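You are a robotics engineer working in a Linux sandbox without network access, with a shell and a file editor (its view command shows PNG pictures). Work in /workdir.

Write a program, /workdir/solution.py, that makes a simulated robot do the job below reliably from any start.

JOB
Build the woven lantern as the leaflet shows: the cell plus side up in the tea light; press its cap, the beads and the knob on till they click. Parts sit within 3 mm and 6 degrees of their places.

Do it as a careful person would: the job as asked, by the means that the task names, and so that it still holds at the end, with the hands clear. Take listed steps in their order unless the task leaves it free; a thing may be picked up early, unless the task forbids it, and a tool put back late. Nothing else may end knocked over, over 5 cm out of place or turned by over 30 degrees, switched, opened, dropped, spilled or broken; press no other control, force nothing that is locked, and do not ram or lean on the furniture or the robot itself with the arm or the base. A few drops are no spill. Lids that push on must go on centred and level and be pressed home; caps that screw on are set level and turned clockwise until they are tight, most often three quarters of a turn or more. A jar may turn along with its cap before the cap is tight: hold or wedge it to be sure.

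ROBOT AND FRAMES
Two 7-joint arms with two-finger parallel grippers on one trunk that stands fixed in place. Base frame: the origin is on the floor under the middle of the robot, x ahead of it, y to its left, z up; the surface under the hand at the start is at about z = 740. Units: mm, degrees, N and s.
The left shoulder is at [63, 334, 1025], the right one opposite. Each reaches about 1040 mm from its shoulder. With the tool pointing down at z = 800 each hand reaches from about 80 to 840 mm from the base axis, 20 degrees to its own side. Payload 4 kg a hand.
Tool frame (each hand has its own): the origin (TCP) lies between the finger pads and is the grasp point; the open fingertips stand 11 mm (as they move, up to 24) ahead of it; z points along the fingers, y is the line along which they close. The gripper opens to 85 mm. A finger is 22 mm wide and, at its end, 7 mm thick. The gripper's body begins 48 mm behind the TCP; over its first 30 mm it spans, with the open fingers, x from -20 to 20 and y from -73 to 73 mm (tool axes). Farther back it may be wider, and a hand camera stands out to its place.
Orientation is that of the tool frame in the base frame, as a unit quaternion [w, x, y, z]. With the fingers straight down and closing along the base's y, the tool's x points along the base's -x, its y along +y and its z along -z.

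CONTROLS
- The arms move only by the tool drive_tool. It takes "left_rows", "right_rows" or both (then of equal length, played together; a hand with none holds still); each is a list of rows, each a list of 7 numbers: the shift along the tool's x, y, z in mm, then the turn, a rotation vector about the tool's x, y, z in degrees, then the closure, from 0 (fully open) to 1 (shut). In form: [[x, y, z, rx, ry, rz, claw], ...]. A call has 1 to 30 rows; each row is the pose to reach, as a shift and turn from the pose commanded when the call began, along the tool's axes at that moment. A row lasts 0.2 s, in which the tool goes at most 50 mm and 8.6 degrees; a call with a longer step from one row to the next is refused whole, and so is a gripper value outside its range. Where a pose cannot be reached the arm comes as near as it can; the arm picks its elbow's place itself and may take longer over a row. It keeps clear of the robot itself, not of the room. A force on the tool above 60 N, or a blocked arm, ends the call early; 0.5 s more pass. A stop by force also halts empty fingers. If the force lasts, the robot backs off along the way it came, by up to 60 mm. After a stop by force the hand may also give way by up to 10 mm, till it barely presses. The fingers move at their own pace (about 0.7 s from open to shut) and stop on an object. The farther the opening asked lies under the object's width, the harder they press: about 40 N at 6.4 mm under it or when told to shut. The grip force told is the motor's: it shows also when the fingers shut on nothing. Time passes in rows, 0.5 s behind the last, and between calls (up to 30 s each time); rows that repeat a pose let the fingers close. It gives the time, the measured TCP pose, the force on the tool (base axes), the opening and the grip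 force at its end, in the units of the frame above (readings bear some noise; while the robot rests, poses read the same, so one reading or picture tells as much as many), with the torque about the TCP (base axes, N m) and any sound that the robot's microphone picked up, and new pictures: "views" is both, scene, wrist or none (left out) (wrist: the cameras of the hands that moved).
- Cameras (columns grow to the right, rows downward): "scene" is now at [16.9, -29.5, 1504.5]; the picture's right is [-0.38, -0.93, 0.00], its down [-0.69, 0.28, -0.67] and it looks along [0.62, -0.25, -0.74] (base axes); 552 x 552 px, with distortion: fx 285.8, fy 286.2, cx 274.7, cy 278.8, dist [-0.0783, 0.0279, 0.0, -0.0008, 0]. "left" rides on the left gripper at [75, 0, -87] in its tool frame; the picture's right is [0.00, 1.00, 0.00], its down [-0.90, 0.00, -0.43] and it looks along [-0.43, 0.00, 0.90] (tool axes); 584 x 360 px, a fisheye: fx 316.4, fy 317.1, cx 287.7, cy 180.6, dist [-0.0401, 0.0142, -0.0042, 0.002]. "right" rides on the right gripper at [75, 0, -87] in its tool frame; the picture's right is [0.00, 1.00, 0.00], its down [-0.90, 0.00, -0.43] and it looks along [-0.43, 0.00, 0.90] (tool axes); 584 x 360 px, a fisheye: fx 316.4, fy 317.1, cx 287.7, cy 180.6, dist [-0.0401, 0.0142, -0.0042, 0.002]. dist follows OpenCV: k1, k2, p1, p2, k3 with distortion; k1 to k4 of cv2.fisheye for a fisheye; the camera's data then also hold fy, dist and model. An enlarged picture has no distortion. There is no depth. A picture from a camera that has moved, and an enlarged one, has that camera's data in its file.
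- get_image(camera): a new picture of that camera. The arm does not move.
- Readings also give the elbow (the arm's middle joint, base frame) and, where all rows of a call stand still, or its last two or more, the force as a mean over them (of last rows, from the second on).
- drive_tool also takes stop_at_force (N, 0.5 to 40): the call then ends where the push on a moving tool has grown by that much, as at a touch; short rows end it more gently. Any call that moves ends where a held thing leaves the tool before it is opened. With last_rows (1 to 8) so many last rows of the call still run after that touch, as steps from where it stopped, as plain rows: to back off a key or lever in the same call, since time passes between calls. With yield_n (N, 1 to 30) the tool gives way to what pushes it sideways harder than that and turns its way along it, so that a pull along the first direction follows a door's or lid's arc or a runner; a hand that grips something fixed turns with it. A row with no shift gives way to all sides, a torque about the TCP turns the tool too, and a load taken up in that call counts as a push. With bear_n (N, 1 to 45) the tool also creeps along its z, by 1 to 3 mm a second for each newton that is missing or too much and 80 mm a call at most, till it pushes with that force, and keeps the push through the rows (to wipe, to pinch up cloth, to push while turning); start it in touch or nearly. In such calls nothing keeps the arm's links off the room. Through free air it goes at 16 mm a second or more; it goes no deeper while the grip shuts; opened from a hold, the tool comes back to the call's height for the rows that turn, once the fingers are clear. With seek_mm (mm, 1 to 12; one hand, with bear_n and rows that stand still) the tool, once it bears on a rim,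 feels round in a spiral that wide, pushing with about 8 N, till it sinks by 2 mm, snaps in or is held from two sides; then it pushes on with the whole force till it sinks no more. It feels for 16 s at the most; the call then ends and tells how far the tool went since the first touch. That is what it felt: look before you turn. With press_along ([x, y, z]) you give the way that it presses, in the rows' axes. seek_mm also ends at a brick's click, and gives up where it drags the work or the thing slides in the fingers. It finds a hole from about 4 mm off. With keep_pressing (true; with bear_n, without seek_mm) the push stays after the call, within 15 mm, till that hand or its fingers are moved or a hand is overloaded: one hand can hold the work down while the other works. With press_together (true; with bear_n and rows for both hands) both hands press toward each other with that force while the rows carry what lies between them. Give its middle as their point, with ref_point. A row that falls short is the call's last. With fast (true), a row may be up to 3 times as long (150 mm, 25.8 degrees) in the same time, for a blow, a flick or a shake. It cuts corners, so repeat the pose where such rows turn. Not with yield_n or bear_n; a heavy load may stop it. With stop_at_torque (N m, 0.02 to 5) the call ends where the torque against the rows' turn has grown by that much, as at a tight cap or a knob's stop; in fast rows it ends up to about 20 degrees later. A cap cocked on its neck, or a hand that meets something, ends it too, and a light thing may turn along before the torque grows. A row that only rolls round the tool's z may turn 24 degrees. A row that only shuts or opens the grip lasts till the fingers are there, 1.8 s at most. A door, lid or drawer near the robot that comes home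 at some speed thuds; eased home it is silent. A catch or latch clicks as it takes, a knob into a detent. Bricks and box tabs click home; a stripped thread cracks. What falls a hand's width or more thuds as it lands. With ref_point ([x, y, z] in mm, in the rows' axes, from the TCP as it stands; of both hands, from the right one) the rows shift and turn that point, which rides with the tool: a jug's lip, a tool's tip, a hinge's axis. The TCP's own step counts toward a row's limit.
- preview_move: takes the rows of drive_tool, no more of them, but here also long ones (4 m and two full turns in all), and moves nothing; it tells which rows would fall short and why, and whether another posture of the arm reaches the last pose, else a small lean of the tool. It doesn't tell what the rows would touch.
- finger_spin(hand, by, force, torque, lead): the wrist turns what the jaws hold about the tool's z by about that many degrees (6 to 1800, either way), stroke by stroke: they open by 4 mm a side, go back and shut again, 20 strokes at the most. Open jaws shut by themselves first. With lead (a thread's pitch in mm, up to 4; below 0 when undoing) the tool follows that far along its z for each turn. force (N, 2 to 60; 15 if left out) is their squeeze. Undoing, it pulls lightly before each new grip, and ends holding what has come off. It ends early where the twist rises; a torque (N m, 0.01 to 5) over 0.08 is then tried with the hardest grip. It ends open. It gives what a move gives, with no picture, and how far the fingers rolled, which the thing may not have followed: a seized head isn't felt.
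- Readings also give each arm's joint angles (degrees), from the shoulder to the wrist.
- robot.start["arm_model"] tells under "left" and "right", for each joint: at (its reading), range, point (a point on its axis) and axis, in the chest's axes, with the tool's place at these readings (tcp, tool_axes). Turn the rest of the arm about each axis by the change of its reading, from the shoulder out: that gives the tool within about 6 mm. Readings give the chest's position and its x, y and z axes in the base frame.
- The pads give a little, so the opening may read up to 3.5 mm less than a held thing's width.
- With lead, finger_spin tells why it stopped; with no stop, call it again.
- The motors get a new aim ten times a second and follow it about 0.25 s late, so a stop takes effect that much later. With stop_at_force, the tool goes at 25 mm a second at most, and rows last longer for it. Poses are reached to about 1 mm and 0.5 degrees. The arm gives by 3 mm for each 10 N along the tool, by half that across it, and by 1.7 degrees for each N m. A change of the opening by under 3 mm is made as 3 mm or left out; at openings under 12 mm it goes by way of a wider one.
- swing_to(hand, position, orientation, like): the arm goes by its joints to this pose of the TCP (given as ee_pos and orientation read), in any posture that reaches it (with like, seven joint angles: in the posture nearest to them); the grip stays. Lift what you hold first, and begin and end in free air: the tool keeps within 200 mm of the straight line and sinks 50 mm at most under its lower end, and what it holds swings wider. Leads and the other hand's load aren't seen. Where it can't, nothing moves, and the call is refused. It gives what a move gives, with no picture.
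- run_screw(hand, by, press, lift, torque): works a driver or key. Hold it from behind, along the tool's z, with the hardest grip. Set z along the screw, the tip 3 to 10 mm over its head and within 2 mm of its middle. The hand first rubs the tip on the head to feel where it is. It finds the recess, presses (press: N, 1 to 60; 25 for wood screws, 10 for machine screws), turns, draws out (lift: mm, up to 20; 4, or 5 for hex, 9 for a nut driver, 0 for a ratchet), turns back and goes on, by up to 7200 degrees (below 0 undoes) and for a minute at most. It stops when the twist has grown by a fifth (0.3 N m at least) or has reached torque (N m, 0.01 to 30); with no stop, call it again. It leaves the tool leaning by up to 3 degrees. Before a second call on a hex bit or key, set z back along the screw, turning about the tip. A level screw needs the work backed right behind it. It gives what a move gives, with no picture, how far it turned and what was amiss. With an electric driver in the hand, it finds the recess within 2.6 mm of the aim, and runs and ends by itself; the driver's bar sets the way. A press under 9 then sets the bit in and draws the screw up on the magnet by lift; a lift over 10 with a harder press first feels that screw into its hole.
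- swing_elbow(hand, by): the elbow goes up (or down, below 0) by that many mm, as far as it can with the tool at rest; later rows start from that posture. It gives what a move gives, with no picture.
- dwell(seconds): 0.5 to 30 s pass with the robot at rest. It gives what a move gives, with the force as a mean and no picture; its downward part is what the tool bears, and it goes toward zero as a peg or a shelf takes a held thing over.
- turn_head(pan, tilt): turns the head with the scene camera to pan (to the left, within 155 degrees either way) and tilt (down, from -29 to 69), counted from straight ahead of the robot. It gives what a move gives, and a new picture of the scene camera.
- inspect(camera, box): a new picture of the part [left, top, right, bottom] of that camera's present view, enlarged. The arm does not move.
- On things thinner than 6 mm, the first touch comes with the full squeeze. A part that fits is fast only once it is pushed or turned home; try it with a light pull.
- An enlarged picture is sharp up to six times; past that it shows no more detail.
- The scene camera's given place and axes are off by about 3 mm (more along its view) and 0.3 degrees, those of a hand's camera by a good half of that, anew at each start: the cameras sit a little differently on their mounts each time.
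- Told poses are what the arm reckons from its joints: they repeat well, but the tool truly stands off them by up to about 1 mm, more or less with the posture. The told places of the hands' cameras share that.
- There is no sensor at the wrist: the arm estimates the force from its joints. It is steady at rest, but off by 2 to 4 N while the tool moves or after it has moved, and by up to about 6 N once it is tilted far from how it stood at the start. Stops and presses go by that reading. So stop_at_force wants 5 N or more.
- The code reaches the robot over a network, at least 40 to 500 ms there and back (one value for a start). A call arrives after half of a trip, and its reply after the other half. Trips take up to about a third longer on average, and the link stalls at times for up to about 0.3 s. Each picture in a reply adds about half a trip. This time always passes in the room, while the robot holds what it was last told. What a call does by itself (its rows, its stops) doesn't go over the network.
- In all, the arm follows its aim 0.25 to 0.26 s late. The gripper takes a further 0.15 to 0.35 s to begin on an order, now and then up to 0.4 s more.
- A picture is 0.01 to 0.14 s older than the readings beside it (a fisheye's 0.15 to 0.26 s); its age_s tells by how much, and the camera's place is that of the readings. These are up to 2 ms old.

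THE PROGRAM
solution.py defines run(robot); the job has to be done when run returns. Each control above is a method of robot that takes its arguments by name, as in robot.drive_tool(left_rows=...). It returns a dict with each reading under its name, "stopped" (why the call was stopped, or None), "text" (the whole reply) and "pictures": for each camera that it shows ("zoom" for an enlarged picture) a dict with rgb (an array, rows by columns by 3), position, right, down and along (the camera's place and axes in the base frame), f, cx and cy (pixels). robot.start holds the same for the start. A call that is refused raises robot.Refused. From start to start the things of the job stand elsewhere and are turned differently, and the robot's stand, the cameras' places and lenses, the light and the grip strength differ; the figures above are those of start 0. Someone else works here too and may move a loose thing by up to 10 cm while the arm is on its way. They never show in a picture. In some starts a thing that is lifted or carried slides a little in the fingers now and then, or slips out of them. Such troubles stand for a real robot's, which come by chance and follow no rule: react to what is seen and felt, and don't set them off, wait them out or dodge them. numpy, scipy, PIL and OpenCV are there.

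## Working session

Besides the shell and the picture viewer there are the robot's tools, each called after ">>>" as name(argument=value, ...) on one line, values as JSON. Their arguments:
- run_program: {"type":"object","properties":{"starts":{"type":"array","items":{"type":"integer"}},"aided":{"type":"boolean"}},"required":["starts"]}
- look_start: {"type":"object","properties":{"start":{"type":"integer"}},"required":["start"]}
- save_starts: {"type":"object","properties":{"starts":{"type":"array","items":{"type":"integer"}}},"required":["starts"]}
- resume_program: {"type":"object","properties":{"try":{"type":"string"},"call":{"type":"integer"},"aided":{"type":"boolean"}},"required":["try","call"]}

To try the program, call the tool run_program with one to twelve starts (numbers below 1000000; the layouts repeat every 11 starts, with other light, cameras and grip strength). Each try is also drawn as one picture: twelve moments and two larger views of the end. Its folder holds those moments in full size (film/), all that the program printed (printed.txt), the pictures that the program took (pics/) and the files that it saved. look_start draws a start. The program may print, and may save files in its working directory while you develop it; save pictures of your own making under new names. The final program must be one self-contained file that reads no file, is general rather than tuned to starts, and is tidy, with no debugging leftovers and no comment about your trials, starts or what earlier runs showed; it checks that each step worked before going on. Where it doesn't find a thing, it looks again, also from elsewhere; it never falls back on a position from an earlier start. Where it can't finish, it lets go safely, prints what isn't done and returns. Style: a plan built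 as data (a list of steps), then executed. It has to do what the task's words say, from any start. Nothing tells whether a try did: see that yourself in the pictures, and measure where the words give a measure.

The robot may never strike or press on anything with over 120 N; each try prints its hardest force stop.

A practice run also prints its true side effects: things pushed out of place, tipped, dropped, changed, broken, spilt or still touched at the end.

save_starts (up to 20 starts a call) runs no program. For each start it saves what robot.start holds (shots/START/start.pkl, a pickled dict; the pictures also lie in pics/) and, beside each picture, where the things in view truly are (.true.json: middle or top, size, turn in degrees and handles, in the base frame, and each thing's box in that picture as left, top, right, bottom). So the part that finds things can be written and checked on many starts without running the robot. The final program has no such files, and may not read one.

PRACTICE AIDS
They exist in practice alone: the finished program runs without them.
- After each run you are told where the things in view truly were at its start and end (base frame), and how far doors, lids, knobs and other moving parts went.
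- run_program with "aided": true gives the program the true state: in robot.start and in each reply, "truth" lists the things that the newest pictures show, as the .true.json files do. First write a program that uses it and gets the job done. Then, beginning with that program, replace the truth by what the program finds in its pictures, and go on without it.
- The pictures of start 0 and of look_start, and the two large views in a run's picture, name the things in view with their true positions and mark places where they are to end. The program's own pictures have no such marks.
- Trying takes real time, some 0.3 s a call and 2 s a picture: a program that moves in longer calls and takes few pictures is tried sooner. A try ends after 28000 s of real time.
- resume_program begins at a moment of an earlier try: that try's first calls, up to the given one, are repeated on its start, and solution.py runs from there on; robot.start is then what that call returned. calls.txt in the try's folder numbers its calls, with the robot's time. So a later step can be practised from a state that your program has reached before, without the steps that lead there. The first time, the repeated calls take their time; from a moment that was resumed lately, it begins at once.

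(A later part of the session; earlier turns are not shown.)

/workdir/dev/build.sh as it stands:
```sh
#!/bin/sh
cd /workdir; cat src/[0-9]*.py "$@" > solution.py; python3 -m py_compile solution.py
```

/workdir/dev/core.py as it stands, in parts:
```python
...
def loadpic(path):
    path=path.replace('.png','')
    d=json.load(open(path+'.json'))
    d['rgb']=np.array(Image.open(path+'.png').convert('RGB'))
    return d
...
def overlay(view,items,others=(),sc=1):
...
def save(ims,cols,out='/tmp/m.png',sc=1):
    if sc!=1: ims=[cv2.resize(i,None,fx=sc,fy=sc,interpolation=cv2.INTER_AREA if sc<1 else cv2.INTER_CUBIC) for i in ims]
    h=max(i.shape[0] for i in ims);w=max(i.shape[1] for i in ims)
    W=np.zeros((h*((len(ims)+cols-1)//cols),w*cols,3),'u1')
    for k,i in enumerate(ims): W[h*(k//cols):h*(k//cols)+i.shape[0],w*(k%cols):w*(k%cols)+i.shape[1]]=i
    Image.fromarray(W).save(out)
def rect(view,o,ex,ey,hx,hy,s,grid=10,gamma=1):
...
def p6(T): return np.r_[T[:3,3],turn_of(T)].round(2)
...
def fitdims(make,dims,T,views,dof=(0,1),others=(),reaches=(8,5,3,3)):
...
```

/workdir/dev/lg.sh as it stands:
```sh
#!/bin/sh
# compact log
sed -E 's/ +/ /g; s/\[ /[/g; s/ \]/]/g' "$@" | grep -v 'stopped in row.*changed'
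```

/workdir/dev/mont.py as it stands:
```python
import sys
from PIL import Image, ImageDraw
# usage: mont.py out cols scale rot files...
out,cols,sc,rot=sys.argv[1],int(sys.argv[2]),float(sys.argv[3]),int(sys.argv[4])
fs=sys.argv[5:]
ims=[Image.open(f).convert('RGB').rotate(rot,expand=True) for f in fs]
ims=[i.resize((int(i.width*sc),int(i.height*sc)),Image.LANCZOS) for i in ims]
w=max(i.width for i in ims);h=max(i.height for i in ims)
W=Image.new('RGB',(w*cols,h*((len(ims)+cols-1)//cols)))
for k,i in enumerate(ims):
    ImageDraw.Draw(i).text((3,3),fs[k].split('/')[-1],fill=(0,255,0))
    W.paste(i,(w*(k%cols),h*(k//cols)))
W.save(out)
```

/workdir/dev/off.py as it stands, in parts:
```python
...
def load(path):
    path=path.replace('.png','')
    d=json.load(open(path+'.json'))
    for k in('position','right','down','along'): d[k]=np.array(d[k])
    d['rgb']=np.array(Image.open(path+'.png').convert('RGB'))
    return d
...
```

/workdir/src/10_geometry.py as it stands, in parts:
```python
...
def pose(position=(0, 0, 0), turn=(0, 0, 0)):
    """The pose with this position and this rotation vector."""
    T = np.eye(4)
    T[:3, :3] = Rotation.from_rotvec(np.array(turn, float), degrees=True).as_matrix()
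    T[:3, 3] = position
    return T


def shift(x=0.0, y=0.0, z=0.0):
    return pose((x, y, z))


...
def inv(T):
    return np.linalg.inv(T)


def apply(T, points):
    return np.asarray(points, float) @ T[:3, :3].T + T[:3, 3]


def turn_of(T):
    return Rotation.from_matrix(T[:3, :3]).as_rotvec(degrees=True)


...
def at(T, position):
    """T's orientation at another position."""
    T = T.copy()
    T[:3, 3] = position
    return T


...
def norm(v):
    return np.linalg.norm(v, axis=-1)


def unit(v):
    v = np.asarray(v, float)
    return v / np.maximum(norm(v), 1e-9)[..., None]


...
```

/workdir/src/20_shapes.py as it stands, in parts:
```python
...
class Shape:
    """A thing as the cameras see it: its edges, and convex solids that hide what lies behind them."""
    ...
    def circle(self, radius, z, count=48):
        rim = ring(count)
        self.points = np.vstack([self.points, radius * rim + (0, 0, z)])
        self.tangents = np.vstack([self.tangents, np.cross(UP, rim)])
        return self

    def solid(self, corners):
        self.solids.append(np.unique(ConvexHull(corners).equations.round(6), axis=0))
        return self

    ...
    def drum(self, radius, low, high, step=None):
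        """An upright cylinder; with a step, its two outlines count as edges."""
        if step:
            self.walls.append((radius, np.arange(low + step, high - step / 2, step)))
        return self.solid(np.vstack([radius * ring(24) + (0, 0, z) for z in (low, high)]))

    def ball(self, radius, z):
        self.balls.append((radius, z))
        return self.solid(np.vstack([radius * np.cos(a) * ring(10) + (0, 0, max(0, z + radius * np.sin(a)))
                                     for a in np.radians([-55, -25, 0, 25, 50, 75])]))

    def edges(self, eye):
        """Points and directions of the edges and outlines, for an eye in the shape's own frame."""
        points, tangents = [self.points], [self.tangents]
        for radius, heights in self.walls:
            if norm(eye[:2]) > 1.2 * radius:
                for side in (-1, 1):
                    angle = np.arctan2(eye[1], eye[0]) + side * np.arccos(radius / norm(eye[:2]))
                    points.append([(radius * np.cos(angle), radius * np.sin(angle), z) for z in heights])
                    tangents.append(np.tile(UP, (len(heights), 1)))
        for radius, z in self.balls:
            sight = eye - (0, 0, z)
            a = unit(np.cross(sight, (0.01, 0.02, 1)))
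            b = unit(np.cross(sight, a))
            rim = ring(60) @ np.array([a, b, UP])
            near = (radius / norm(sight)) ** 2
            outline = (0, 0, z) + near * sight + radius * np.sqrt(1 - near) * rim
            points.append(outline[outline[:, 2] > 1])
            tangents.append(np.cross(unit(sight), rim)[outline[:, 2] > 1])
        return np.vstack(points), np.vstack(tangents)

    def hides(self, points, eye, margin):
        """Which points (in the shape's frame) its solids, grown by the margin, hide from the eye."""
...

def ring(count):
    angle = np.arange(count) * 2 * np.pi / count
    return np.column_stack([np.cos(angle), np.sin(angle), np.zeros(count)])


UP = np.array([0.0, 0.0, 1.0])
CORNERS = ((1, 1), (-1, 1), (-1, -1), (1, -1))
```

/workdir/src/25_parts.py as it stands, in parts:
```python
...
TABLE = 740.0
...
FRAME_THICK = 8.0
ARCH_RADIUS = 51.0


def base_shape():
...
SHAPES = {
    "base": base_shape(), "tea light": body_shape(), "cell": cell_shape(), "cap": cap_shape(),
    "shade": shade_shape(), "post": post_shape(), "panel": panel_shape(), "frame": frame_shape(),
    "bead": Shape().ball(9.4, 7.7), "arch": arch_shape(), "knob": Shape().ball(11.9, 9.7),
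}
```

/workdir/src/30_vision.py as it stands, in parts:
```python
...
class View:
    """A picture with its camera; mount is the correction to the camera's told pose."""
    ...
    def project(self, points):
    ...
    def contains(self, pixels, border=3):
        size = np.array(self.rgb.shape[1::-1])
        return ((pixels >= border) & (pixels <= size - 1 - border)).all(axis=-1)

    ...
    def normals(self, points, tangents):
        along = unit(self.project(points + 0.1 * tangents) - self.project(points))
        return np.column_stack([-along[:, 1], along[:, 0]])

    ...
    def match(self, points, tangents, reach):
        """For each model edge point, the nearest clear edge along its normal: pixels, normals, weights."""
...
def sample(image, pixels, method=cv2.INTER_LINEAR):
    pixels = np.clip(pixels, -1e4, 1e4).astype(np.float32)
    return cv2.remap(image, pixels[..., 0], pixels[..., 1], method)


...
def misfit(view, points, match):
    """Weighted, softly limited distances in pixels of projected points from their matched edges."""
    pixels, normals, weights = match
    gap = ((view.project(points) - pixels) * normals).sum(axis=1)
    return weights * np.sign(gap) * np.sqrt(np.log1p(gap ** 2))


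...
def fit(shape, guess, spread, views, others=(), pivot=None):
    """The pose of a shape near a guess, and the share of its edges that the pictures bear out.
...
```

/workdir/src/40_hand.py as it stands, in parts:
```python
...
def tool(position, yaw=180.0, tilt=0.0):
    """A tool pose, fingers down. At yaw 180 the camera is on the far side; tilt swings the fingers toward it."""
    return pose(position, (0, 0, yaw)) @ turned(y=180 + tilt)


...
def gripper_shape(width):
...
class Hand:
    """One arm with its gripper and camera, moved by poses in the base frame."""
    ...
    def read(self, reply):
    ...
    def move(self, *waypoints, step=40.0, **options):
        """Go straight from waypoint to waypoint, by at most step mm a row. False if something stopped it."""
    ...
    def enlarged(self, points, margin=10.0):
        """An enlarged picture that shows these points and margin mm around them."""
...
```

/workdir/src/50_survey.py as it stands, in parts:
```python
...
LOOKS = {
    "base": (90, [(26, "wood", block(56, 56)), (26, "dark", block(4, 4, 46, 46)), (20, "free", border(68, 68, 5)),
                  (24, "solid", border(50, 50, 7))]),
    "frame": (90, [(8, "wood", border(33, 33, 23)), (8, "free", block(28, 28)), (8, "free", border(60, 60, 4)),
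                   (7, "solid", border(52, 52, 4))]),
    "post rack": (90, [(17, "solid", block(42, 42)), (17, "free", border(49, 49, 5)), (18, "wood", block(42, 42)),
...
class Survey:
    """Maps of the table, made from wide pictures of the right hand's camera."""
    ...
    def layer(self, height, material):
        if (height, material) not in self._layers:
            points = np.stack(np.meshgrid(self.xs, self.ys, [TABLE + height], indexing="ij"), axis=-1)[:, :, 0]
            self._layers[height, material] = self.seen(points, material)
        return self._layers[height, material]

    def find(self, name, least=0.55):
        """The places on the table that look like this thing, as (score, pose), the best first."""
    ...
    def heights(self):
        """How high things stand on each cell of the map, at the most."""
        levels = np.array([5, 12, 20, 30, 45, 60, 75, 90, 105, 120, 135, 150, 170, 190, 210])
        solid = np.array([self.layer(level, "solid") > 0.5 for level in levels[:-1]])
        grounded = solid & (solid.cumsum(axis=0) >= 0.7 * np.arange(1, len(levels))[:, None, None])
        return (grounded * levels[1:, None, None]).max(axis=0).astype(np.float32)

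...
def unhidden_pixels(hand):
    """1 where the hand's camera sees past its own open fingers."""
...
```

```bash
cd /workdir && dev/lg.sh runs/013_start0/out.txt
```

```text
plain mean [0.77 0.12 0.02 0.23 -0.45 0.11] sd [0.25 0.38 0.29 0. 0.04 0.]
 x [0.7 0.6 0.4 1.2 1. 0.9 0.7 0.5 1.2 0.9 0.7 0.6 1. 0.8 0.6 0.5] y [0.3 0.1 0. 0.3 0.1 0. -0.1 -0.2 -0.1 -0.2 -0.3 -0.5 0.9 0.7 0.5 0.4] z [0.3 0.2 0.1 0.2 -0. -0. -0.2 -0.3 0.6 0.3 0.3 0.2 -0.1 -0.3 -0.4 -0.4]
long mean [0.27 -0.24 0.35 0. 0. 0.] sd [0.27 0.27 0.16 0. 0. 0.]
 x [-0.2 0.1 -0.1 0.7 0.6 0.4 0.2 0. 0.6 0.4] y [-0.1 -0.2 -0.4 0.2 0. -0.1 -0.2 -0.4 -0.6 -0.7] z [-0.2 0.6 0.5 0.6 0.3 0.3 0.2 0.1 0.6 0.5]
up4 mean [0.5 -0.03 -0.24 0. 0.02 0.] sd [0.23 0.13 0.29 0. 0.05 0.]
 x [0.9 0.9 0.5 0.1 0.3 0.2 0.6 0.4 0.4 0.7] y [-0.1 -0.3 -0.1 0.2 -0.1 -0.1 0.1 0. -0.1 0.1] z [-0.4 -0. -0.1 -0. 0.2 -0.2 -0.3 -0.2 -0.8 -0.6]
up4hold mean [0.09 -0.55 0.24 0. -0.11 0.] sd [0.22 0.2 0.27 0. 0. 0.]
 x [-0.2 -0.3 0.3 0.2 -0.2 -0. 0.3 0.2 0.3 0.2] y [-0.1 -0.4 -0.3 -0.4 -0.6 -0.8 -0.6 -0.6 -0.8 -0.9] z [0.6 0.4 0.2 0.6 0.4 0.5 0. 0.2 -0.3 -0.1]
diag3 mean [0.2 0.32 0.2 0. 0.1 0.] sd [0.29 0.16 0.15 0. 0.03 0.]
 x [-0.1 0.5 0.7 -0.2 0.1 -0.2 0.1 0.4 0.3 0.5] y [-0.2 0.2 0.1 0.6 0.5 0.5 0.4 0.4 0.4 0.2] z [-0.4 0.1 0.6 0.2 0.4 0.4 0.2 0.2 0.3 0.1]
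up12 mean [0.02 -0.53 0.13 0. -0.11 0.] sd [0.25 0.28 0.18 0. 0. 0.]
 x [0. -0.1 -0. -0.5 0. 0.3 -0.1 0.3 -0.1 0.3] y [-0. -0.3 -0.2 -0.4 -0.4 -0.5 -0.7 -0.8 -1.1 -0.9] z [0.2 0.5 -0. 0.3 0. 0.1 0.3 0. 0. -0.1]
dither mean [0.24 0.33 0. 0. 0. 0.] sd [0.25 0.22 0.3 0. 0. 0.]
 x [0. -0. 0.4 -0.2 0.3 0.1 0.5 0.6 0.4 0.3] y [0.6 0.5 0.4 0.7 0.2 0.4 0.1 -0. 0.1 0.3] z [0.2 0.6 0.1 -0.1 -0.2 -0.1 0.1 0. -0.6 0.1]
```

```bash
cd /workdir && cat > dev/x_settle.py <<'E'


def run(robot):
    hand = Hand(robot, 'right')
    p = (625, -418, 900)
    hand.move(tool((500, -418, 1000), 90), tool(p, 180)); hand.move(tool(p, 180))
    out = open('out.txt', 'w')
    base = pose((626, -418, 766))
    corners = apply(base, [(58 * i, 58 * j, 0) for i, j in CORNERS])
    def trial(name, pre, n=10, **opt):
        cmd = hand.pose.copy()
        for k in range(n):
            d = np.array([0.17, 0.13, 0.11])
            rows = [[*map(float, d + q), 0, 0, 0, 0.0] for q in pre]
            hand.read(robot.drive_tool(right_rows=rows, **opt))
            cmd = cmd @ pose(d)
            v = hand.enlarged(corners)
            T, q = fit(SHAPES['base'], base, (2, 2, 2, 0, 0, 1), [v], [(gripper_shape(85), hand.pose)])
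            print(name, 'told-cmd', hand.pose[:3, 3] - cmd[:3, 3], 'cam', v.told[:3, 3], turn_of(inv(v.told) @ tool(p) @ hand.camera_on_tool), 'base', T[:3, 3] - base[:3, 3], hand.joints, file=out)
    Z = np.zeros(3); a = np.array
    trial('plain', [Z, Z], 14)
    trial('up4hold', [a([0, 0, -4])] * 3 + [Z] * 3, 8)
    out.close()
E
dev/build.sh dev/hooks.py dev/x_settle.py
```

```text
(no output)
```

>>> run_program(starts=[0])

```text
start 0: the program ran to its end; ended at 45 s after 46 calls; force stops 0; side effects: none; picture: runs/014_start0/film.png
truly, at the start (base frame, mm): tea light body middle [575.0, -280.0, 747.0], turned -9.0 degrees; coin cell middle [520.0, -227.0, 756.0], turned -90.0 degrees; paper shade middle [625.0, -165.0, 775.0], turned -63.0 degrees; grooved post middle [718.0, -140.0, 812.0], turned -90.0 degrees; grooved post middle [772.0, -140.0, 812.0], turned -90.0 degrees; grooved post middle [718.0, -194.0, 812.0], turned -90.0 degrees; grooved post middle [772.0, -194.0, 812.0], turned -90.0 degrees; red woven panel middle [617.0, -627.0, 795.0], turned -90.0 degrees; blue woven panel middle [663.0, -627.0, 795.0], turned -90.0 degrees; red woven panel middle [755.0, -627.0, 795.0], turned -90.0 degrees; blue woven panel middle [709.0, -627.0, 795.0], turned -90.0 degrees; top frame middle [764.0, -377.0, 744.0], turned 2.0 degrees; red card arch middle [525.0, -627.0, 774.0], turned -90.0 degrees; blue card arch middle [571.0, -627.0, 778.0], turned -90.0 degrees; flame cap middle [670.0, -258.0, 755.0], turned -49.0 degrees; gold bead middle [463.0, -468.0, 749.0], turned -97.0 degrees
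truly, at the end (base frame, mm): tea light body middle [575.0, -280.0, 747.0], turned -9.0 degrees; coin cell middle [520.0, -227.0, 756.0], turned -90.0 degrees; paper shade middle [625.0, -165.0, 775.0], turned -63.0 degrees; grooved post middle [718.0, -140.0, 812.0], turned -90.0 degrees; grooved post middle [772.0, -140.0, 812.0], turned -90.0 degrees; grooved post middle [718.0, -194.0, 812.0], turned -90.0 degrees; grooved post middle [772.0, -194.0, 812.0], turned -90.0 degrees; red woven panel middle [617.0, -627.0, 795.0], turned -90.0 degrees; blue woven panel middle [663.0, -627.0, 795.0], turned -90.0 degrees; red woven panel middle [755.0, -627.0, 795.0], turned -90.0 degrees; blue woven panel middle [709.0, -627.0, 795.0], turned -90.0 degrees; top frame middle [764.0, -377.0, 744.0], turned 2.0 degrees; red card arch middle [525.0, -627.0, 774.0], turned -90.0 degrees; blue card arch middle [571.0, -627.0, 778.0], turned -90.0 degrees; flame cap middle [670.0, -258.0, 755.0], turned -49.0 degrees; gold bead middle [463.0, -468.0, 749.0], turned -97.0 degrees
```

```bash
cd /workdir && dev/lg.sh runs/014_start0/out.txt
```

```text
plain told-cmd [-0.17 0.13 -0.09] cam [700.2 -418.1 987.3] [-0.35 0.03 -0.2] base [1.75 -0.73 0.44] [-13.4 42.7 -8.4 71.2 6.1 66.3 4.6]
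plain told-cmd [-0.34 0.16 0.12] cam [700.2 -418.1 987.4] [-0.36 0.03 -0.2] base [1.75 -0.73 0.48] [-13.4 42.7 -8.4 71.2 6.1 66.3 4.6]
plain told-cmd [0.29 -0.01 0.03] cam [701.3 -418.5 987.] [-0.32 0.03 -0.21] base [1.86 -0.74 0.21] [-13.4 42.9 -8.4 71. 6.1 66.4 4.7]
plain told-cmd [0.12 0.12 0.34] cam [701.3 -418.5 987.2] [-0.33 0.03 -0.22] base [1.86 -0.74 0.28] [-13.4 42.9 -8.4 71. 6.1 66.4 4.7]
plain told-cmd [-0.05 0.25 0.35] cam [701.3 -418.5 987.2] [-0.33 0.03 -0.22] base [1.86 -0.72 0.29] [-13.4 42.9 -8.4 71. 6.1 66.4 4.7]
plain told-cmd [-0.22 0.38 0.46] cam [701.3 -418.5 987.2] [-0.33 0.03 -0.22] base [1.86 -0.72 0.3] [-13.4 42.9 -8.4 71. 6.1 66.4 4.7]
plain told-cmd [0.81 0.21 -0.73] cam [702.2 -419. 986.1] [-0.32 0.03 -0.22] base [1.76 -0.82 0.37] [-13.4 43.1 -8.4 70.8 6.1 66.4 4.7]
plain told-cmd [0.64 0.34 -0.52] cam [702.2 -419. 986.3] [-0.34 0.03 -0.22] base [1.79 -0.82 0.37] [-13.4 43. -8.4 70.8 6.1 66.4 4.7]
plain told-cmd [0.47 0.47 -0.41] cam [702.2 -419. 986.3] [-0.34 0.03 -0.22] base [1.79 -0.82 0.36] [-13.4 43. -8.4 70.8 6.1 66.4 4.7]
plain told-cmd [0.3 0.6 -0.3] cam [702.2 -419. 986.3] [-0.34 0.03 -0.22] base [1.79 -0.81 0.36] [-13.4 43.1 -8.4 70.8 6.1 66.4 4.7]
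plain told-cmd [0.13 0.73 -0.19] cam [702.2 -419. 986.3] [-0.34 0.03 -0.22] base [1.78 -0.82 0.36] [-13.4 43. -8.4 70.8 6.1 66.4 4.7]
plain told-cmd [0.66 0.46 -0.19] cam [703.1 -419.4 986.2] [-0.33 0.03 -0.2] base [1.79 -0.81 0.35] [-13.4 43.2 -8.4 70.5 6.1 66.6 4.7]
plain told-cmd [0.49 0.59 0.02] cam [703.1 -419.4 986.4] [-0.34 0.03 -0.2] base [1.82 -0.8 0.44] [-13.4 43.2 -8.4 70.5 6.1 66.5 4.7]
plain told-cmd [0.32 0.72 0.13] cam [703.1 -419.4 986.3] [-0.34 0.03 -0.2] base [1.8 -0.8 0.36] [-13.4 43.2 -8.4 70.5 6.1 66.5 4.7]
up4hold told-cmd [0.33 -0.27 -0.19] cam [703.6 -419.8 986.2] [-0.34 0.03 -0.2] base [1.82 -0.81 0.47] [-13.4 43.3 -8.3 70.4 6.1 66.6 4.8]
up4hold told-cmd [-0.04 -0.14 -0.38] cam [703.4 -419.8 985.8] [-0.34 0.03 -0.2] base [1.85 -0.78 0.4] [-13.4 43.3 -8.3 70.5 6.1 66.5 4.8]
up4hold told-cmd [-0.11 -0.01 -0.17] cam [703.5 -419.8 986.] [-0.34 0.03 -0.2] base [1.81 -0.78 0.48] [-13.4 43.3 -8.3 70.5 6.1 66.5 4.8]
up4hold told-cmd [0.22 -0.38 0.04] cam [704.1 -420.1 986.] [-0.34 0.02 -0.2] base [1.86 -0.74 0.52] [-13.4 43.3 -8.3 70.3 6.1 66.6 4.9]
up4hold told-cmd [0.15 -0.35 -0.75] cam [704.2 -420.3 985.4] [-0.36 0.02 -0.22] base [1.99 -0.95 0.64] [-13.4 43.4 -8.2 70.3 6.1 66.5 4.9]
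up4hold told-cmd [0.28 -0.32 -0.34] cam [704.5 -420.4 985.6] [-0.35 0.02 -0.22] base [1.93 -0.97 0.65] [-13.4 43.4 -8.2 70.2 6. 66.6 4.9]
up4hold told-cmd [0.21 -0.39 -0.43] cam [704.6 -420.5 985.4] [-0.36 0.02 -0.22] base [2. -0.87 0.56] [-13.4 43.4 -8.2 70.2 6. 66.6 4.9]
up4hold told-cmd [0.54 -0.26 -0.32] cam [705. -420.7 985.2] [-0.34 0.03 -0.2] base [1.9 -0.74 0.57] [-13.4 43.5 -8.2 70.1 6. 66.6 4.9]
```

```bash
cd /workdir && r=runs/012_start3; python3 dev/mont.py /tmp/m.png 2 0.66 180 $r/o*look_knob.jpg $r/o*held_knob.jpg $r/o*seated_blue_arch.jpg $r/o*seated_knob.jpg $r/o*held_bead_on_the_near_left*.jpg $r/o*held_far_left_post.jpg
```

```text
(no output)
```

View /tmp/m.png

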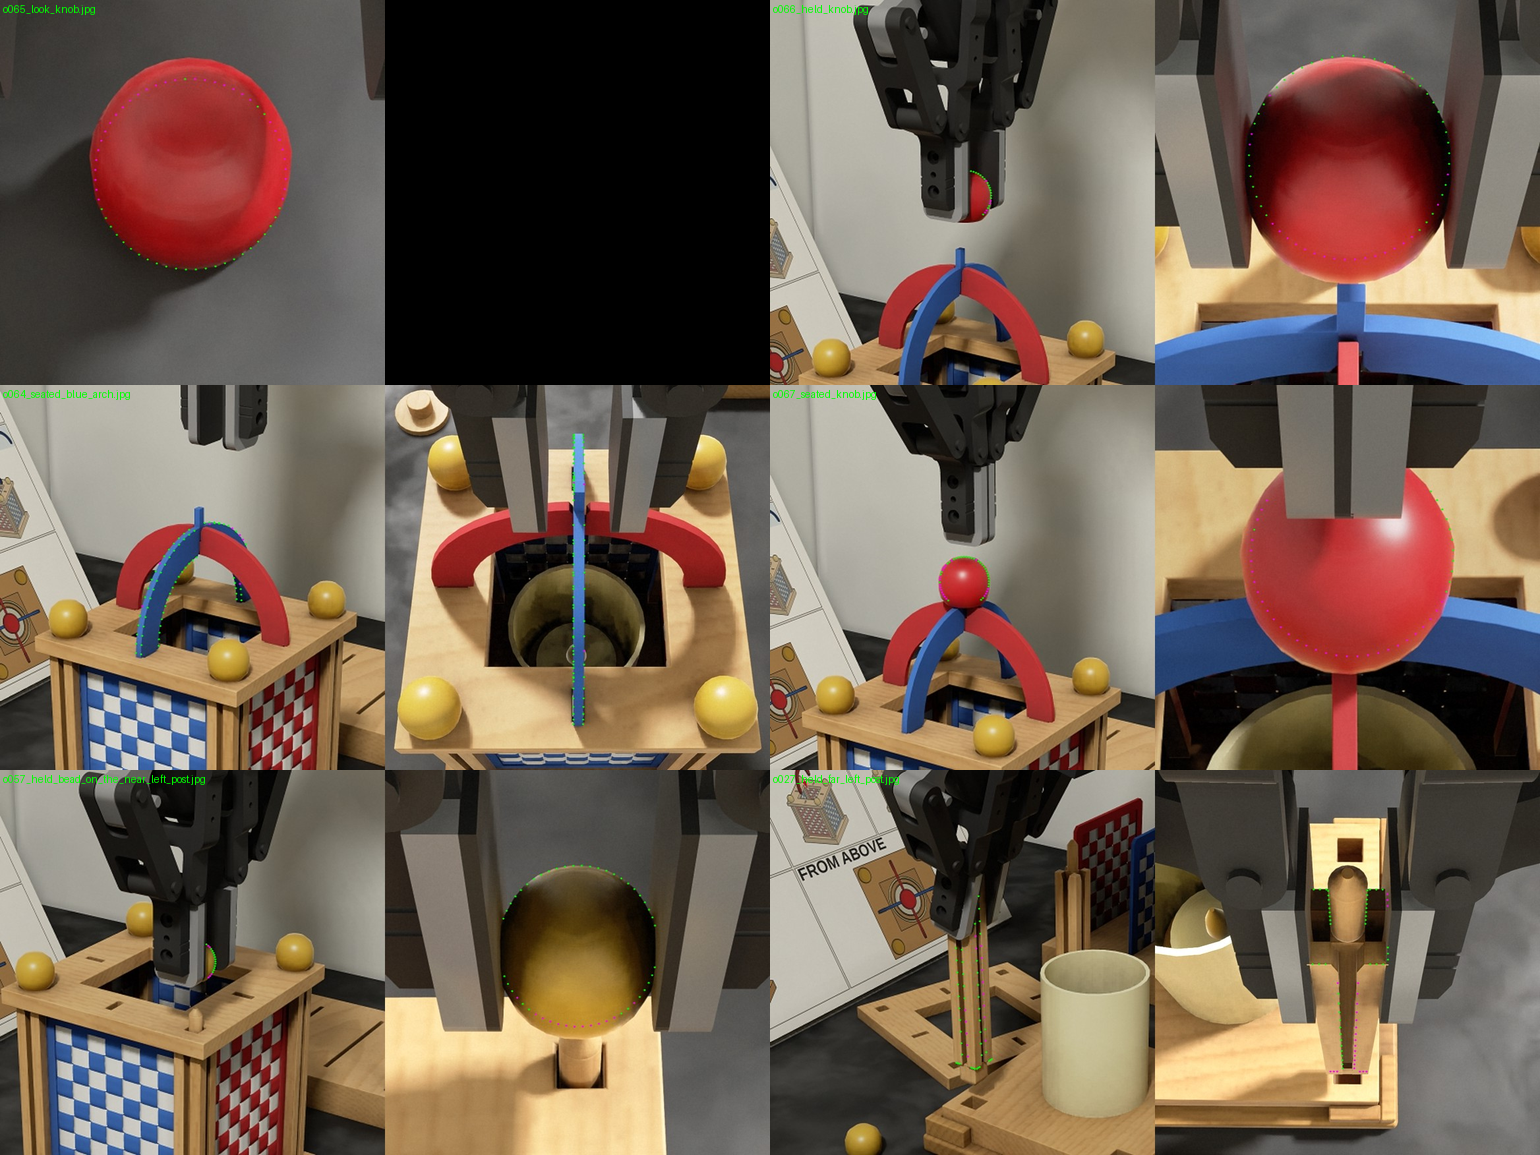

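```bash
cd /workdir && python3 - <<'E'
p='src/20_shapes.py'; s=open(p).read()
a=s.index("    def ball(self"); b=s.index("    def edges(self")
s=s[:a]+'''    def ball(self, radius, height, fullness):
        """A turned ball that stands on z = 0, a little fuller than a sphere."""
        self.balls.append((radius, height / 2, fullness))
        ways = np.vstack([np.cos(a) * ring(10) + np.sin(a) * UP for a in np.radians([-75, -40, 0, 40, 75])])
        return self.solid(ball_points(*self.balls[-1], ways))

'''+s[b:]
a=s.index("        for radius, z in self.balls:"); b=s.index("        return np.vstack(points), np.vstack(tangents)")
s=s[:a]+'''        for radius, half, fullness in self.balls:
            sight = eye - (0, 0, half)
            a = unit(np.cross(sight, (0.01, 0.02, 1)))
            rim = ring(60) @ np.array([a, unit(np.cross(sight, a)), UP])
            points.append(ball_points(radius, half, fullness, rim + sight * radius / norm(sight) ** 2))
            tangents.append(np.cross(unit(sight), rim))
'''+s[b:]
s=s.replace('''def ring(count):''','''def ball_points(radius, half, fullness, normals):
    """Where a turned ball has these normals."""
    power = fullness / (fullness - 1)
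    ways = np.column_stack([radius * norm(normals[:, :2]), half * np.abs(normals[:, 2])])
    r, z = (ways ** (power - 1) / (ways ** power).sum(axis=1, keepdims=True) ** (1 / fullness)).T
    return np.column_stack([radius * r[:, None] * unit(normals[:, :2]), half * (1 + z * np.sign(normals[:, 2]))])


def ring(count):''')
open(p,'w').write(s)
p='src/25_parts.py'; s=open(p).read()
s=s.replace("ball(9.4, 7.7)","ball(9.4, 18, 2.3)").replace("ball(11.9, 9.7)","ball(12.3, 24, 2.3)")
open(p,'w').write(s)
open('dev/core.py','a').write('''
import pickle,os
def ck(folder,k=None):
    if k is None: k=max(int(f.split('ck')[-1][:-4]) for f in glob.glob(folder+'/ck*.pkl'))
    return pickle.load(open(f'{folder}/ck{k}.pkl','rb'))
def zooms(folder):
    d,h,l,_,_=ck(folder); out=[]
    for f in sorted(glob.glob(folder+'/pics/*_zoom.png'),key=lambda f:int(os.path.basename(f).split('_')[0])):
        p=loadpic(f); left=norm(np.array(p['position'])-h[1]['pose'][:3,3])<130
        v=View(p,h[int(left)]['mount']); v.left=left; v.name=os.path.basename(f); out.append(v)
    return out
''')
E
cat > /tmp/a.py <<'E'
exec(open('/workdir/dev/core.py').read())
F='runs/012_start3'; Z=zooms(F); d,h,l,_,_=ck(F); B=d['built']; base=B['base'][1]; print(p6(base),len(Z))
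print('knob'); k=at(base,apply(base,(0,0,161)))
fitdims(lambda r,hh,p:Shape().ball(r,hh,p),(12.3,24,2.3),k,Z[-2:],(0,1,2),[(gripper_shape(0),Z[-2].told@inv(h[0]['camera_on_tool']))])
fitdims(lambda r,hh,p:Shape().ball(r,hh,p),(12.3,24,2.3),pose((409.5,-178.2,base[2,3]-26)),Z[-5:-4],(0,1),reaches=(25,12,5,3))
print('bead')
for n in [n for n in B if 'bead' in n]:
    vs=[v for v in Z[-34:] if v.contains(v.project(B[n][1][:3,3][None]),30).all()][-3:]
    print(n,[v.name for v in vs]); fitdims(lambda r,hh,p:Shape().ball(r,hh,p),(9.4,18,2.3),at(B[n][1],(*B[n][1][:2,3],base[2,3]+110)),vs,(0,1,2))
def body(r1,h1,r2,h2,r3): return Shape().drum(r1,0,h1).drum(r2,h1,h2).circle(r1,0).circle(r1,h1).circle(r2,h2).circle(r3,h2)
print('body'); fitdims(body,(19,8,16.3,14,13.5),B['tea light'][1],Z[8:10],(0,1),[(SHAPES['base'],base)])
print('cell'); fitdims(lambda r,hh:Shape().circle(r,hh),(12.25,5),at(B['cell'][1],(*B['cell'][1][:2,3],base[2,3]+10)),Z[13:15],(0,1),reaches=(12,8,5,3))
E
python3 /tmp/a.py; grep -h touched runs/012_start[013]/log.txt | dev/lg.sh | cut -d' ' -f7 | tr '\n' ' '
```

```text
[ 624.1  -417.69  765.52    0.      0.      0.  ] 117
knob
[ 625.11 -417.47  924.67    0.      0.      0.  ] [12.51 24.13  2.27]
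[ 410.94 -178.17  739.52    0.      0.      0.  ] [12.06 29.63  2.03]
bead
bead on the far right post ['685_zoom.png', '698_zoom.png', '723_zoom.png']
[ 715.39 -529.13  845.49   -0.     -0.   -104.99] [ 9.91 22.94  2.25]
bead on the near right post ['685_zoom.png', '698_zoom.png', '723_zoom.png']
[ 557.54 -423.91  891.55    0.      0.    -29.83] [ 8.59 17.83  2.44]
bead on the far left post ['684_zoom.png', '685_zoom.png', '723_zoom.png']
[ 670.17 -371.49  874.07    0.      0.    -45.08] [ 9.22 18.38  2.65]
bead on the near left post ['673_zoom.png', '684_zoom.png', '685_zoom.png']
[ 578.16 -372.29  875.3     0.      0.     -0.28] [ 9.38 16.71  3.16]
body
[ 625.08 -417.8   765.74    0.07    0.06   -0.  ] [18.86 10.04 16.35 15.17 13.58]
cell
[ 625.   -417.6   775.52   -0.24    0.2    14.95] [12.32  4.96]
-0.4 -0.03 -0.23 -0.23 -0.03 6.09 -0.67 -0.82 -0.82 -0.82 -0.82 -0.62 -0.47 -0.47 -0.37 -0.27 -0.79 
```

```bash
cd /workdir && cat > /tmp/a.py <<'E'
exec(open('/workdir/dev/core.py').read())
F='runs/012_start3'; Z=zooms(F); d,h,l,_,_=ck(F); B=d['built']; base=B['base'][1]
ims=[]
v=Z[-1]; k=np.array([625.1,-417.5,base[2,3]+161]); ex=unit(np.cross(k-v.eye,UP))
ims.append(rect(v,k+10*UP,ex,UP,18,18,12,5))
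# red arch held
vs=Z[-15:-13]; T,q=fit(SHAPES['arch'],shift(z=20)@B['red arch'][1],(1.5,1,1.5,.3,1,.3),vs); print(p6(T),q,[x.left for x in vs])
for s in (-1,1): ims.append(rect(vs[1],apply(T,(44*s,0,0))+(0,1.5,0),(1,0,0),UP,18,18,12,5))
vs=Z[38:40]; T,q=fit(SHAPES['post'],shift(z=26)@B['far left post'][1],(1.5,1,1.5,.3,1,.3),vs); print(p6(T),q,[x.left for x in vs])
for i in range(25,50):
    if Z[i].left and not Z[i-1].left:
        for n in B:
            if n.endswith('post') and 'bead' not in n:
                T,q=fit(SHAPES['post'],shift(z=26)@B[n][1],(1,1,1,.3,.3,.3),Z[i-1:i+1])
                if q>.45 and 'near' in n and len(ims)<6 and i%6==4: print(i,n,q); ims.append(rect(Z[i],T[:3,3]+(0,4.5,0),(1,0,0),UP,18,18,12,5))
save(ims,3)
E
python3 /tmp/a.py
```

```text
[ 622.69 -418.29  897.17   -0.     -0.2  -179.79] 0.7932960893854749 [np.False_, np.True_]
[ 670.18 -371.4   791.26    0.11    0.43    0.37] 0.0 [np.True_, np.False_]
```

View /tmp/m.png

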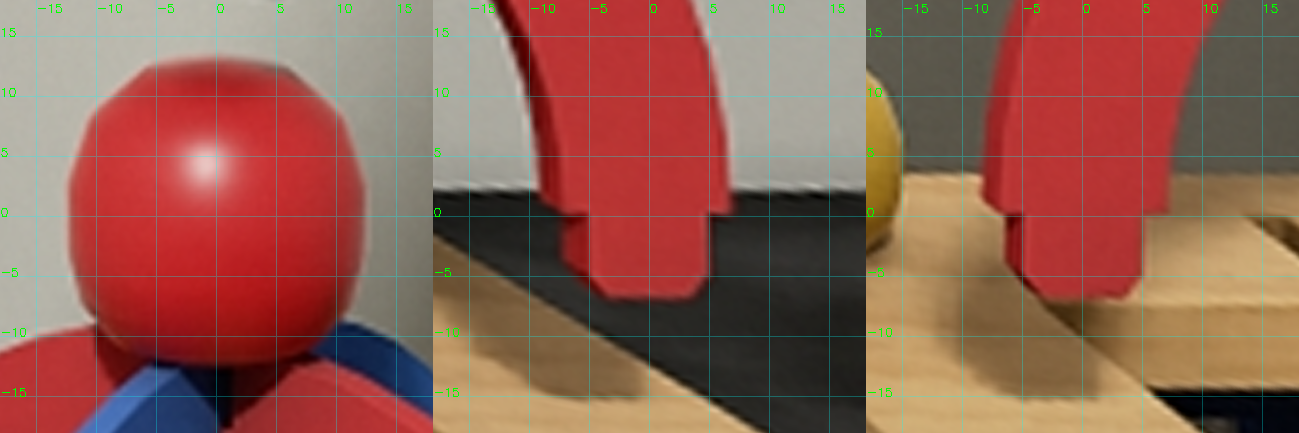

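```bash
cd /workdir && python3 - <<'E'
p='src/20_shapes.py'; s=open(p).read()
a=s.index("    def ball(self"); b=s.index("    def edges(self")
s=s[:a]+'''    def ball(self, profile):
        """A convex turned piece with this profile of (radius, z); only its outline counts as an edge."""
        self.balls.append(np.array(profile, float))
        return self.solid(np.vstack([radius * ring(12) + (0, 0, z) for radius, z in profile]))

'''+s[b:]
a=s.index("        for radius, half, fullness in self.balls:"); b=s.index("        return np.vstack(points), np.vstack(tangents)")
s=s[:a]+'''        for profile in self.balls:
            sight, size = eye - (0, 0, profile[:, 1].mean()), profile[:, 0].max()
            a = unit(np.cross(sight, (0.01, 0.02, 1)))
            rim = ring(int(6 * size)) @ np.array([a, unit(np.cross(sight, a)), UP])
            normals = rim + sight * size / norm(sight) ** 2
            radii, zs = profile[(np.column_stack([norm(normals[:, :2]), normals[:, 2]]) @ profile.T).argmax(axis=1)].T
            points.append(np.column_stack([radii[:, None] * unit(normals[:, :2]), zs]))
            tangents.append(np.cross(unit(sight), rim))
'''+s[b:]
a=s.index("def ball_points"); b=s.index("def ring(count)")
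s=s[:a]+s[b:]
open(p,'w').write(s)
p='src/25_parts.py'; s=open(p).read()
s=s.replace("ball(9.4, 18, 2.3)","ball(0.75 * KNOB_PROFILE)").replace("ball(12.3, 24, 2.3)","ball(KNOB_PROFILE)")
s=s.replace("ARCH_RADIUS = 51.0\n","ARCH_RADIUS = 51.0\nKNOB_PROFILE = np.array([(8.5, 0), (11.5, 3.5), (12.5, 11.5), (10.6, 18), (5.5, 22.3), (0, 23)])\n")
open(p,'w').write(s)
E
cat > /tmp/a.py <<'E'
exec(open('/workdir/dev/core.py').read())
def joint(prof,groups):
    prof=np.array(prof,float); Ts=[g[0] for g in groups]; p0=prof.copy()
    for reach in (14,8,5,3):
        s=Shape().ball(prof); data=[]
        for k,(T0,vs,oth) in enumerate(groups):
            for v in vs:
                U=Ts[k]; eye=apply(inv(U),v.eye); p,t=s.edges(eye); w=apply(U,p); ok=v.contains(v.project(w))
                for o,W in oth: ok&=~o.hides(apply(inv(W),w),apply(inv(W),v.eye),1)
                idx=np.abs(p[:,2,None]-prof[:,1]).argmin(1)
                data.append((k,v,idx[ok],unit(p[ok,:2]),v.match(w[ok],t[ok]@U[:3,:3].T,reach)))
        n=prof.size
        def res(x):
            P=x[:n].reshape(-1,2)
            return np.concatenate([misfit(v,apply(shift(*x[n+2*k:n+2*k+2])@Ts[k],np.c_[P[i,:1]*u,P[i,1]]),m) for k,v,i,u,m in data]+[(P-p0).ravel()*.7,[P[0,1]*30,P[-1,0]*30]])
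        x=least_squares(res,np.r_[prof.ravel(),np.zeros(2*len(groups))]).x
        prof=x[:n].reshape(-1,2); Ts=[shift(*x[n+2*k:n+2*k+2])@T for k,T in enumerate(Ts)]
    print(prof.round(2).tolist(),[p6(T)[:3] for T in Ts]); s=Shape().ball(prof)
    return [overlay(v,[(s,T)],g[2]) for T,g in zip(Ts,groups) for v in g[1]]
F='runs/012_start3'; Z=zooms(F); d,h,l,_,_=ck(F); B=d['built']; base=B['base'][1]
G=lambda v,w:[(gripper_shape(w),v.told@inv(h[0]['camera_on_tool']))]
ims=joint(KNOB_PROFILE,[(pose((625.1,-417.5,base[2,3]+161.5)),Z[-2:],G(Z[-2],0)),(pose((410.5,-178.2,base[2,3]-26)),Z[-5:-4],[])])
import re
L=[l for l in open(F+'/log.txt') if ' look ' in l][-7:-3]
names=[n for n in B if 'bead' in n]; gs=[]
for k in range(4):
    i=len(Z)-17-5*(4-k); xy=[float(a) for a in re.findall(r'\[([^\]]*)\]',L[k])[0].split()[:2]]
    gs+=[(pose((*B[names[k]][1][:2,3],base[2,3]+110.3)),Z[i+3:i+5],G(Z[i+3],0)),(pose((*xy,base[2,3]-26)),Z[i:i+1],[])]
ims+=joint(.75*KNOB_PROFILE,gs)[-3:]
save(ims,3,sc=.6)
E
python3 /tmp/a.py
```

```text
[[9.15, -0.0], [11.62, 3.81], [12.44, 12.79], [9.79, 17.82], [5.96, 21.11], [-0.0, 22.39]] [array([ 625.31, -417.55,  927.02]), array([ 408.27, -178.16,  739.52])]
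[[7.45, 0.01], [9.03, 2.88], [9.57, 9.29], [8.15, 13.47], [4.65, 16.83], [0.0, 17.25]] [array([ 670.38, -464.16,  875.82]), array([ 561.76, -521.17,  739.52]), array([ 578.79, -464.27,  875.82]), array([ 713.27, -331.65,  739.52]), array([ 670.24, -371.53,  875.82]), array([ 491.89, -373.92,  739.52]), array([ 578.32, -372.02,  875.82]), array([ 449.92, -457.53,  739.52])]
```

View /tmp/m.png

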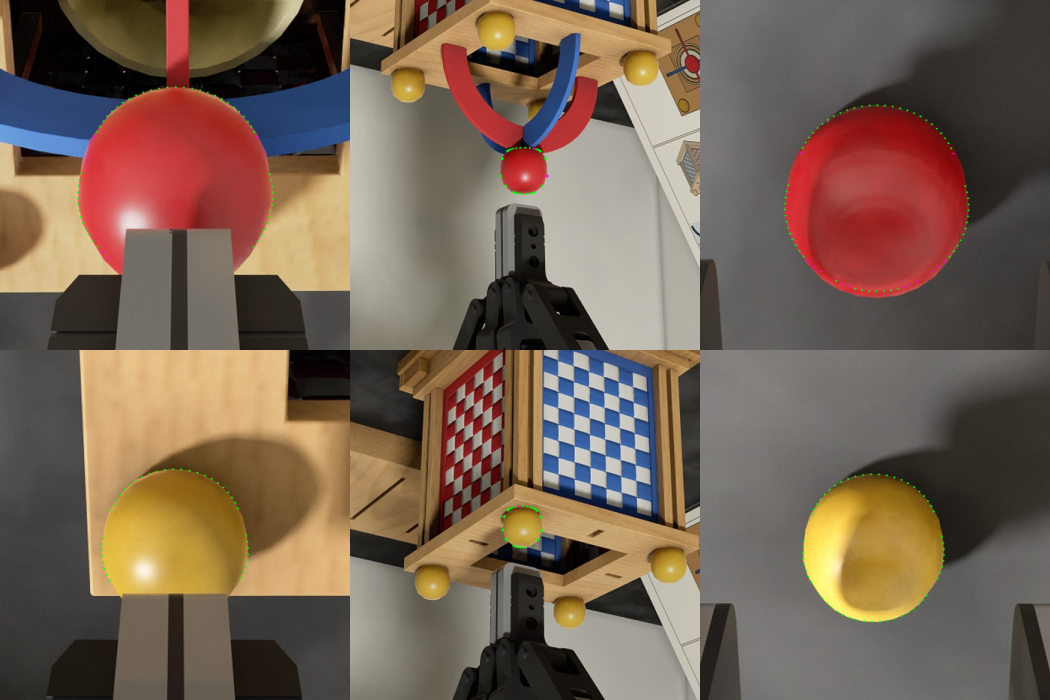

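```bash
cd /workdir && cat > /tmp/a.py <<'E'
exec(open('/workdir/dev/core.py').read())
def body(r1,h1,r2,h2,r3,h3,r4): return Shape().drum(r1,0,h1).circle(r1,0).circle(r1,h1).circle(r2,h2).circle(r3,h2).circle(r4,h3)
ims=[]
for s in (0,1,3,4):
    F='runs/012_start%d'%s; Z=zooms(F); d,h,l,_,_=ck(F); B=d['built']; base=B['base'][1]
    T=pose((*B['tea light'][1][:2,3],base[2,3])); oth=[(SHAPES['base'],base)]
    sh,T=fitdims(body,(18.9,9,16.3,14.5,13.5,10.5,5),T,Z[8:10],(0,1),oth,reaches=(6,4,3,3))
    if s==0: ims+=[overlay(v,[(sh,T)],oth) for v in Z[8:9]]
    if s==0: v=Z[7]; k=T[:3,3]+(0,0,21+7); ims.append(rect(v,k,unit(np.cross(k-v.eye,UP)),UP,24,24,12,0,2.5))
save(ims,2,sc=.8)
E
python3 /tmp/a.py
```

```text
[ 627.05 -417.87  765.65    0.      0.      0.  ] [19.01  9.13 16.47 14.34 13.66 10.52  4.92]
[ 625.27 -465.94  765.58    0.      0.      0.  ] [18.96  9.8  16.43 14.92 13.63 11.13  4.92]
[ 625.28 -417.81  765.52    0.      0.      0.  ] [18.81 10.64 16.31 15.77 13.54 12.    4.9 ]
[ 624.96 -417.82  765.55    0.      0.      0.  ] [19.05  8.81 16.51 14.   13.71 10.19  4.95]
```

View /tmp/m.png

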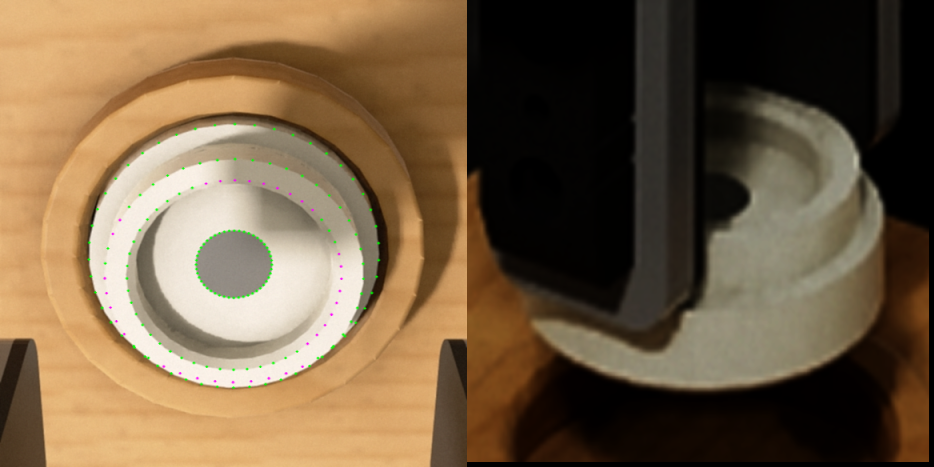

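```bash
cd /workdir && cat >> dev/core.py <<'E'
def _mk(cls,d):
    o=cls.__new__(cls); o.__dict__.update(d); return o
def hands(folder,k=None):
    d,h,lens,_,_=ck(folder,k)
    return [_mk(Hand,dict(x,lens=_mk(View,dict(l,rgb=np.zeros((360,584,3),'u1'))))) for x,l in zip(h,lens)]
def survey(folder,name='sv0.pkl'):
    hand=hands(folder)[0]
    return Survey([_mk(View,dict(v,_slopes={})) for v in pickle.load(open(f'{folder}/{name}','rb'))],unhidden_pixels(hand),hand.shoulder)
def mosaic(sv,z=0):
    P=np.stack(np.meshgrid(sv.xs,sv.ys,[TABLE+z],indexing='ij'),-1)[:,:,0]; t=0;w=1e-12
    for v in sv.views:
        px=v.project(P); s=(sample(sv.unhidden,px)*unit(v.eye-P)[...,2]**40)[...,None]; t=t+s*sample(v.rgb,px); w=w+s
    return (t/w).astype('u1')[::-1,::-1]
def grey(a,m=1): return np.dstack([(255*np.clip(a/m,0,1)).astype('u1')[::-1,::-1]]*3)
E
cat > /tmp/a.py <<'E'
exec(open('/workdir/dev/core.py').read())
ims=[]
for F,n in (('runs/012_start2','sv0.pkl'),('runs/012_start0','sv14.pkl')):
    sv=survey(F,n); ims+=[mosaic(sv),grey(sv.layer(0,'table')),grey(sv.heights()**.5,14)]
    for k in LOOKS: print(k,[(round(s,2),*T[:2,3].round().astype(int).tolist()) for s,T in sv.find(k)])
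save(ims,3)
E
ls runs/012_start0/sv*; python3 /tmp/a.py
```

```text
runs/012_start0/sv0.pkl
runs/012_start0/sv13.pkl
runs/012_start0/sv14.pkl
base [(0.91, 626, -415), (0.72, 566, -627), (0.69, 732, -627), (0.67, 760, -183), (0.66, 798, -19), (0.66, 630, -635), (0.64, 678, -423), (0.64, 628, -465)]
frame [(0.98, 778, -397), (0.64, 718, -633), (0.64, 692, -403), (0.63, 758, -93), (0.62, 614, -523), (0.6, 656, -621), (0.59, 636, -327), (0.58, 596, -619)]
post rack [(0.95, 746, -165), (0.78, 782, -45), (0.74, 780, 5), (0.7, 606, -435), (0.7, 548, -591), (0.65, 548, -649), (0.65, 598, -599), (0.64, 658, -447)]
panel rack [(0.84, 642, -627), (0.72, 692, -415), (0.68, 626, -483), (0.66, 592, -629), (0.65, 692, -629), (0.62, 642, -417), (0.62, 630, -559), (0.61, 742, -413)]
tea light [(0.98, 656, -809), (0.98, 484, -155), (0.97, 660, -825), (0.97, 598, 27), (0.93, 874, -807), (0.92, 672, -807), (0.91, 856, 29), (0.91, 600, 11)]
cap [(0.97, 644, -209), (0.62, 862, -395), (0.59, 858, -607), (0.59, 658, -785), (0.59, 858, -549), (0.57, 864, -441), (0.57, 676, -785), (0.57, 488, -785)]
cell [(0.85, 522, -227), (0.59, 658, -79), (0.58, 850, -443), (0.58, 564, -69), (0.56, 430, -393)]
shade [(0.82, 428, -375), (0.64, 598, -411), (0.64, 648, -423), (0.6, 618, -411), (0.6, 606, -425), (0.59, 646, -407), (0.58, 626, -425)]
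bead [(0.96, 502, -331), (0.95, 592, -279), (0.94, 466, -275), (0.93, 572, -531), (0.73, 408, -353), (0.65, 400, -367), (0.63, 422, -345), (0.61, 534, -231)]
knob [(0.93, 446, -445)]
base [(0.73, 714, -628), (0.71, 576, -648), (0.7, 612, -448), (0.68, 612, -396), (0.68, 732, -188), (0.67, 800, -22), (0.65, 572, -598), (0.65, 638, -630)]
frame [(0.7, 636, -432), (0.7, 658, -526), (0.68, 606, -528), (0.62, 740, -100), (0.6, 556, -538), (0.6, 634, -570), (0.58, 536, -392), (0.58, 720, -18)]
post rack [(0.83, 754, -168), (0.81, 604, -388), (0.79, 786, -38), (0.76, 606, -450), (0.72, 782, 12), (0.71, 702, -592), (0.71, 654, -390), (0.68, 650, -592)]
panel rack [(0.92, 642, -630), (0.73, 692, -632), (0.73, 592, -632), (0.66, 640, -564), (0.65, 742, -630), (0.63, 578, -562), (0.62, 708, -564), (0.62, 542, -630)]
tea light [(1.0, 662, -828), (1.0, 656, -812), (0.96, 672, -814), (0.94, 678, -830), (0.94, 480, -830), (0.93, 646, -826), (0.93, 478, 38), (0.92, 478, -814)]
cap [(0.64, 860, -354), (0.61, 860, -400), (0.61, 856, -382), (0.58, 854, -508), (0.57, 660, -788), (0.56, 642, -788), (0.56, 676, -786), (0.56, 468, -788)]
cell [(0.61, 566, -72), (0.59, 660, -80), (0.56, 524, -224), (0.56, 514, -430), (0.55, 516, -804), (0.55, 630, -44), (0.55, 520, -70)]
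shade [(0.67, 728, -630), (0.67, 592, -376), (0.64, 598, -466), (0.63, 730, -610), (0.62, 724, -646), (0.61, 748, -610), (0.61, 740, -176), (0.61, 600, -444)]
bead [(0.93, 436, -270), (0.92, 492, -430), (0.92, 466, -470), (0.91, 526, -430), (0.61, 622, -576)]
knob [(0.83, 704, -522), (0.61, 696, -536)]
```

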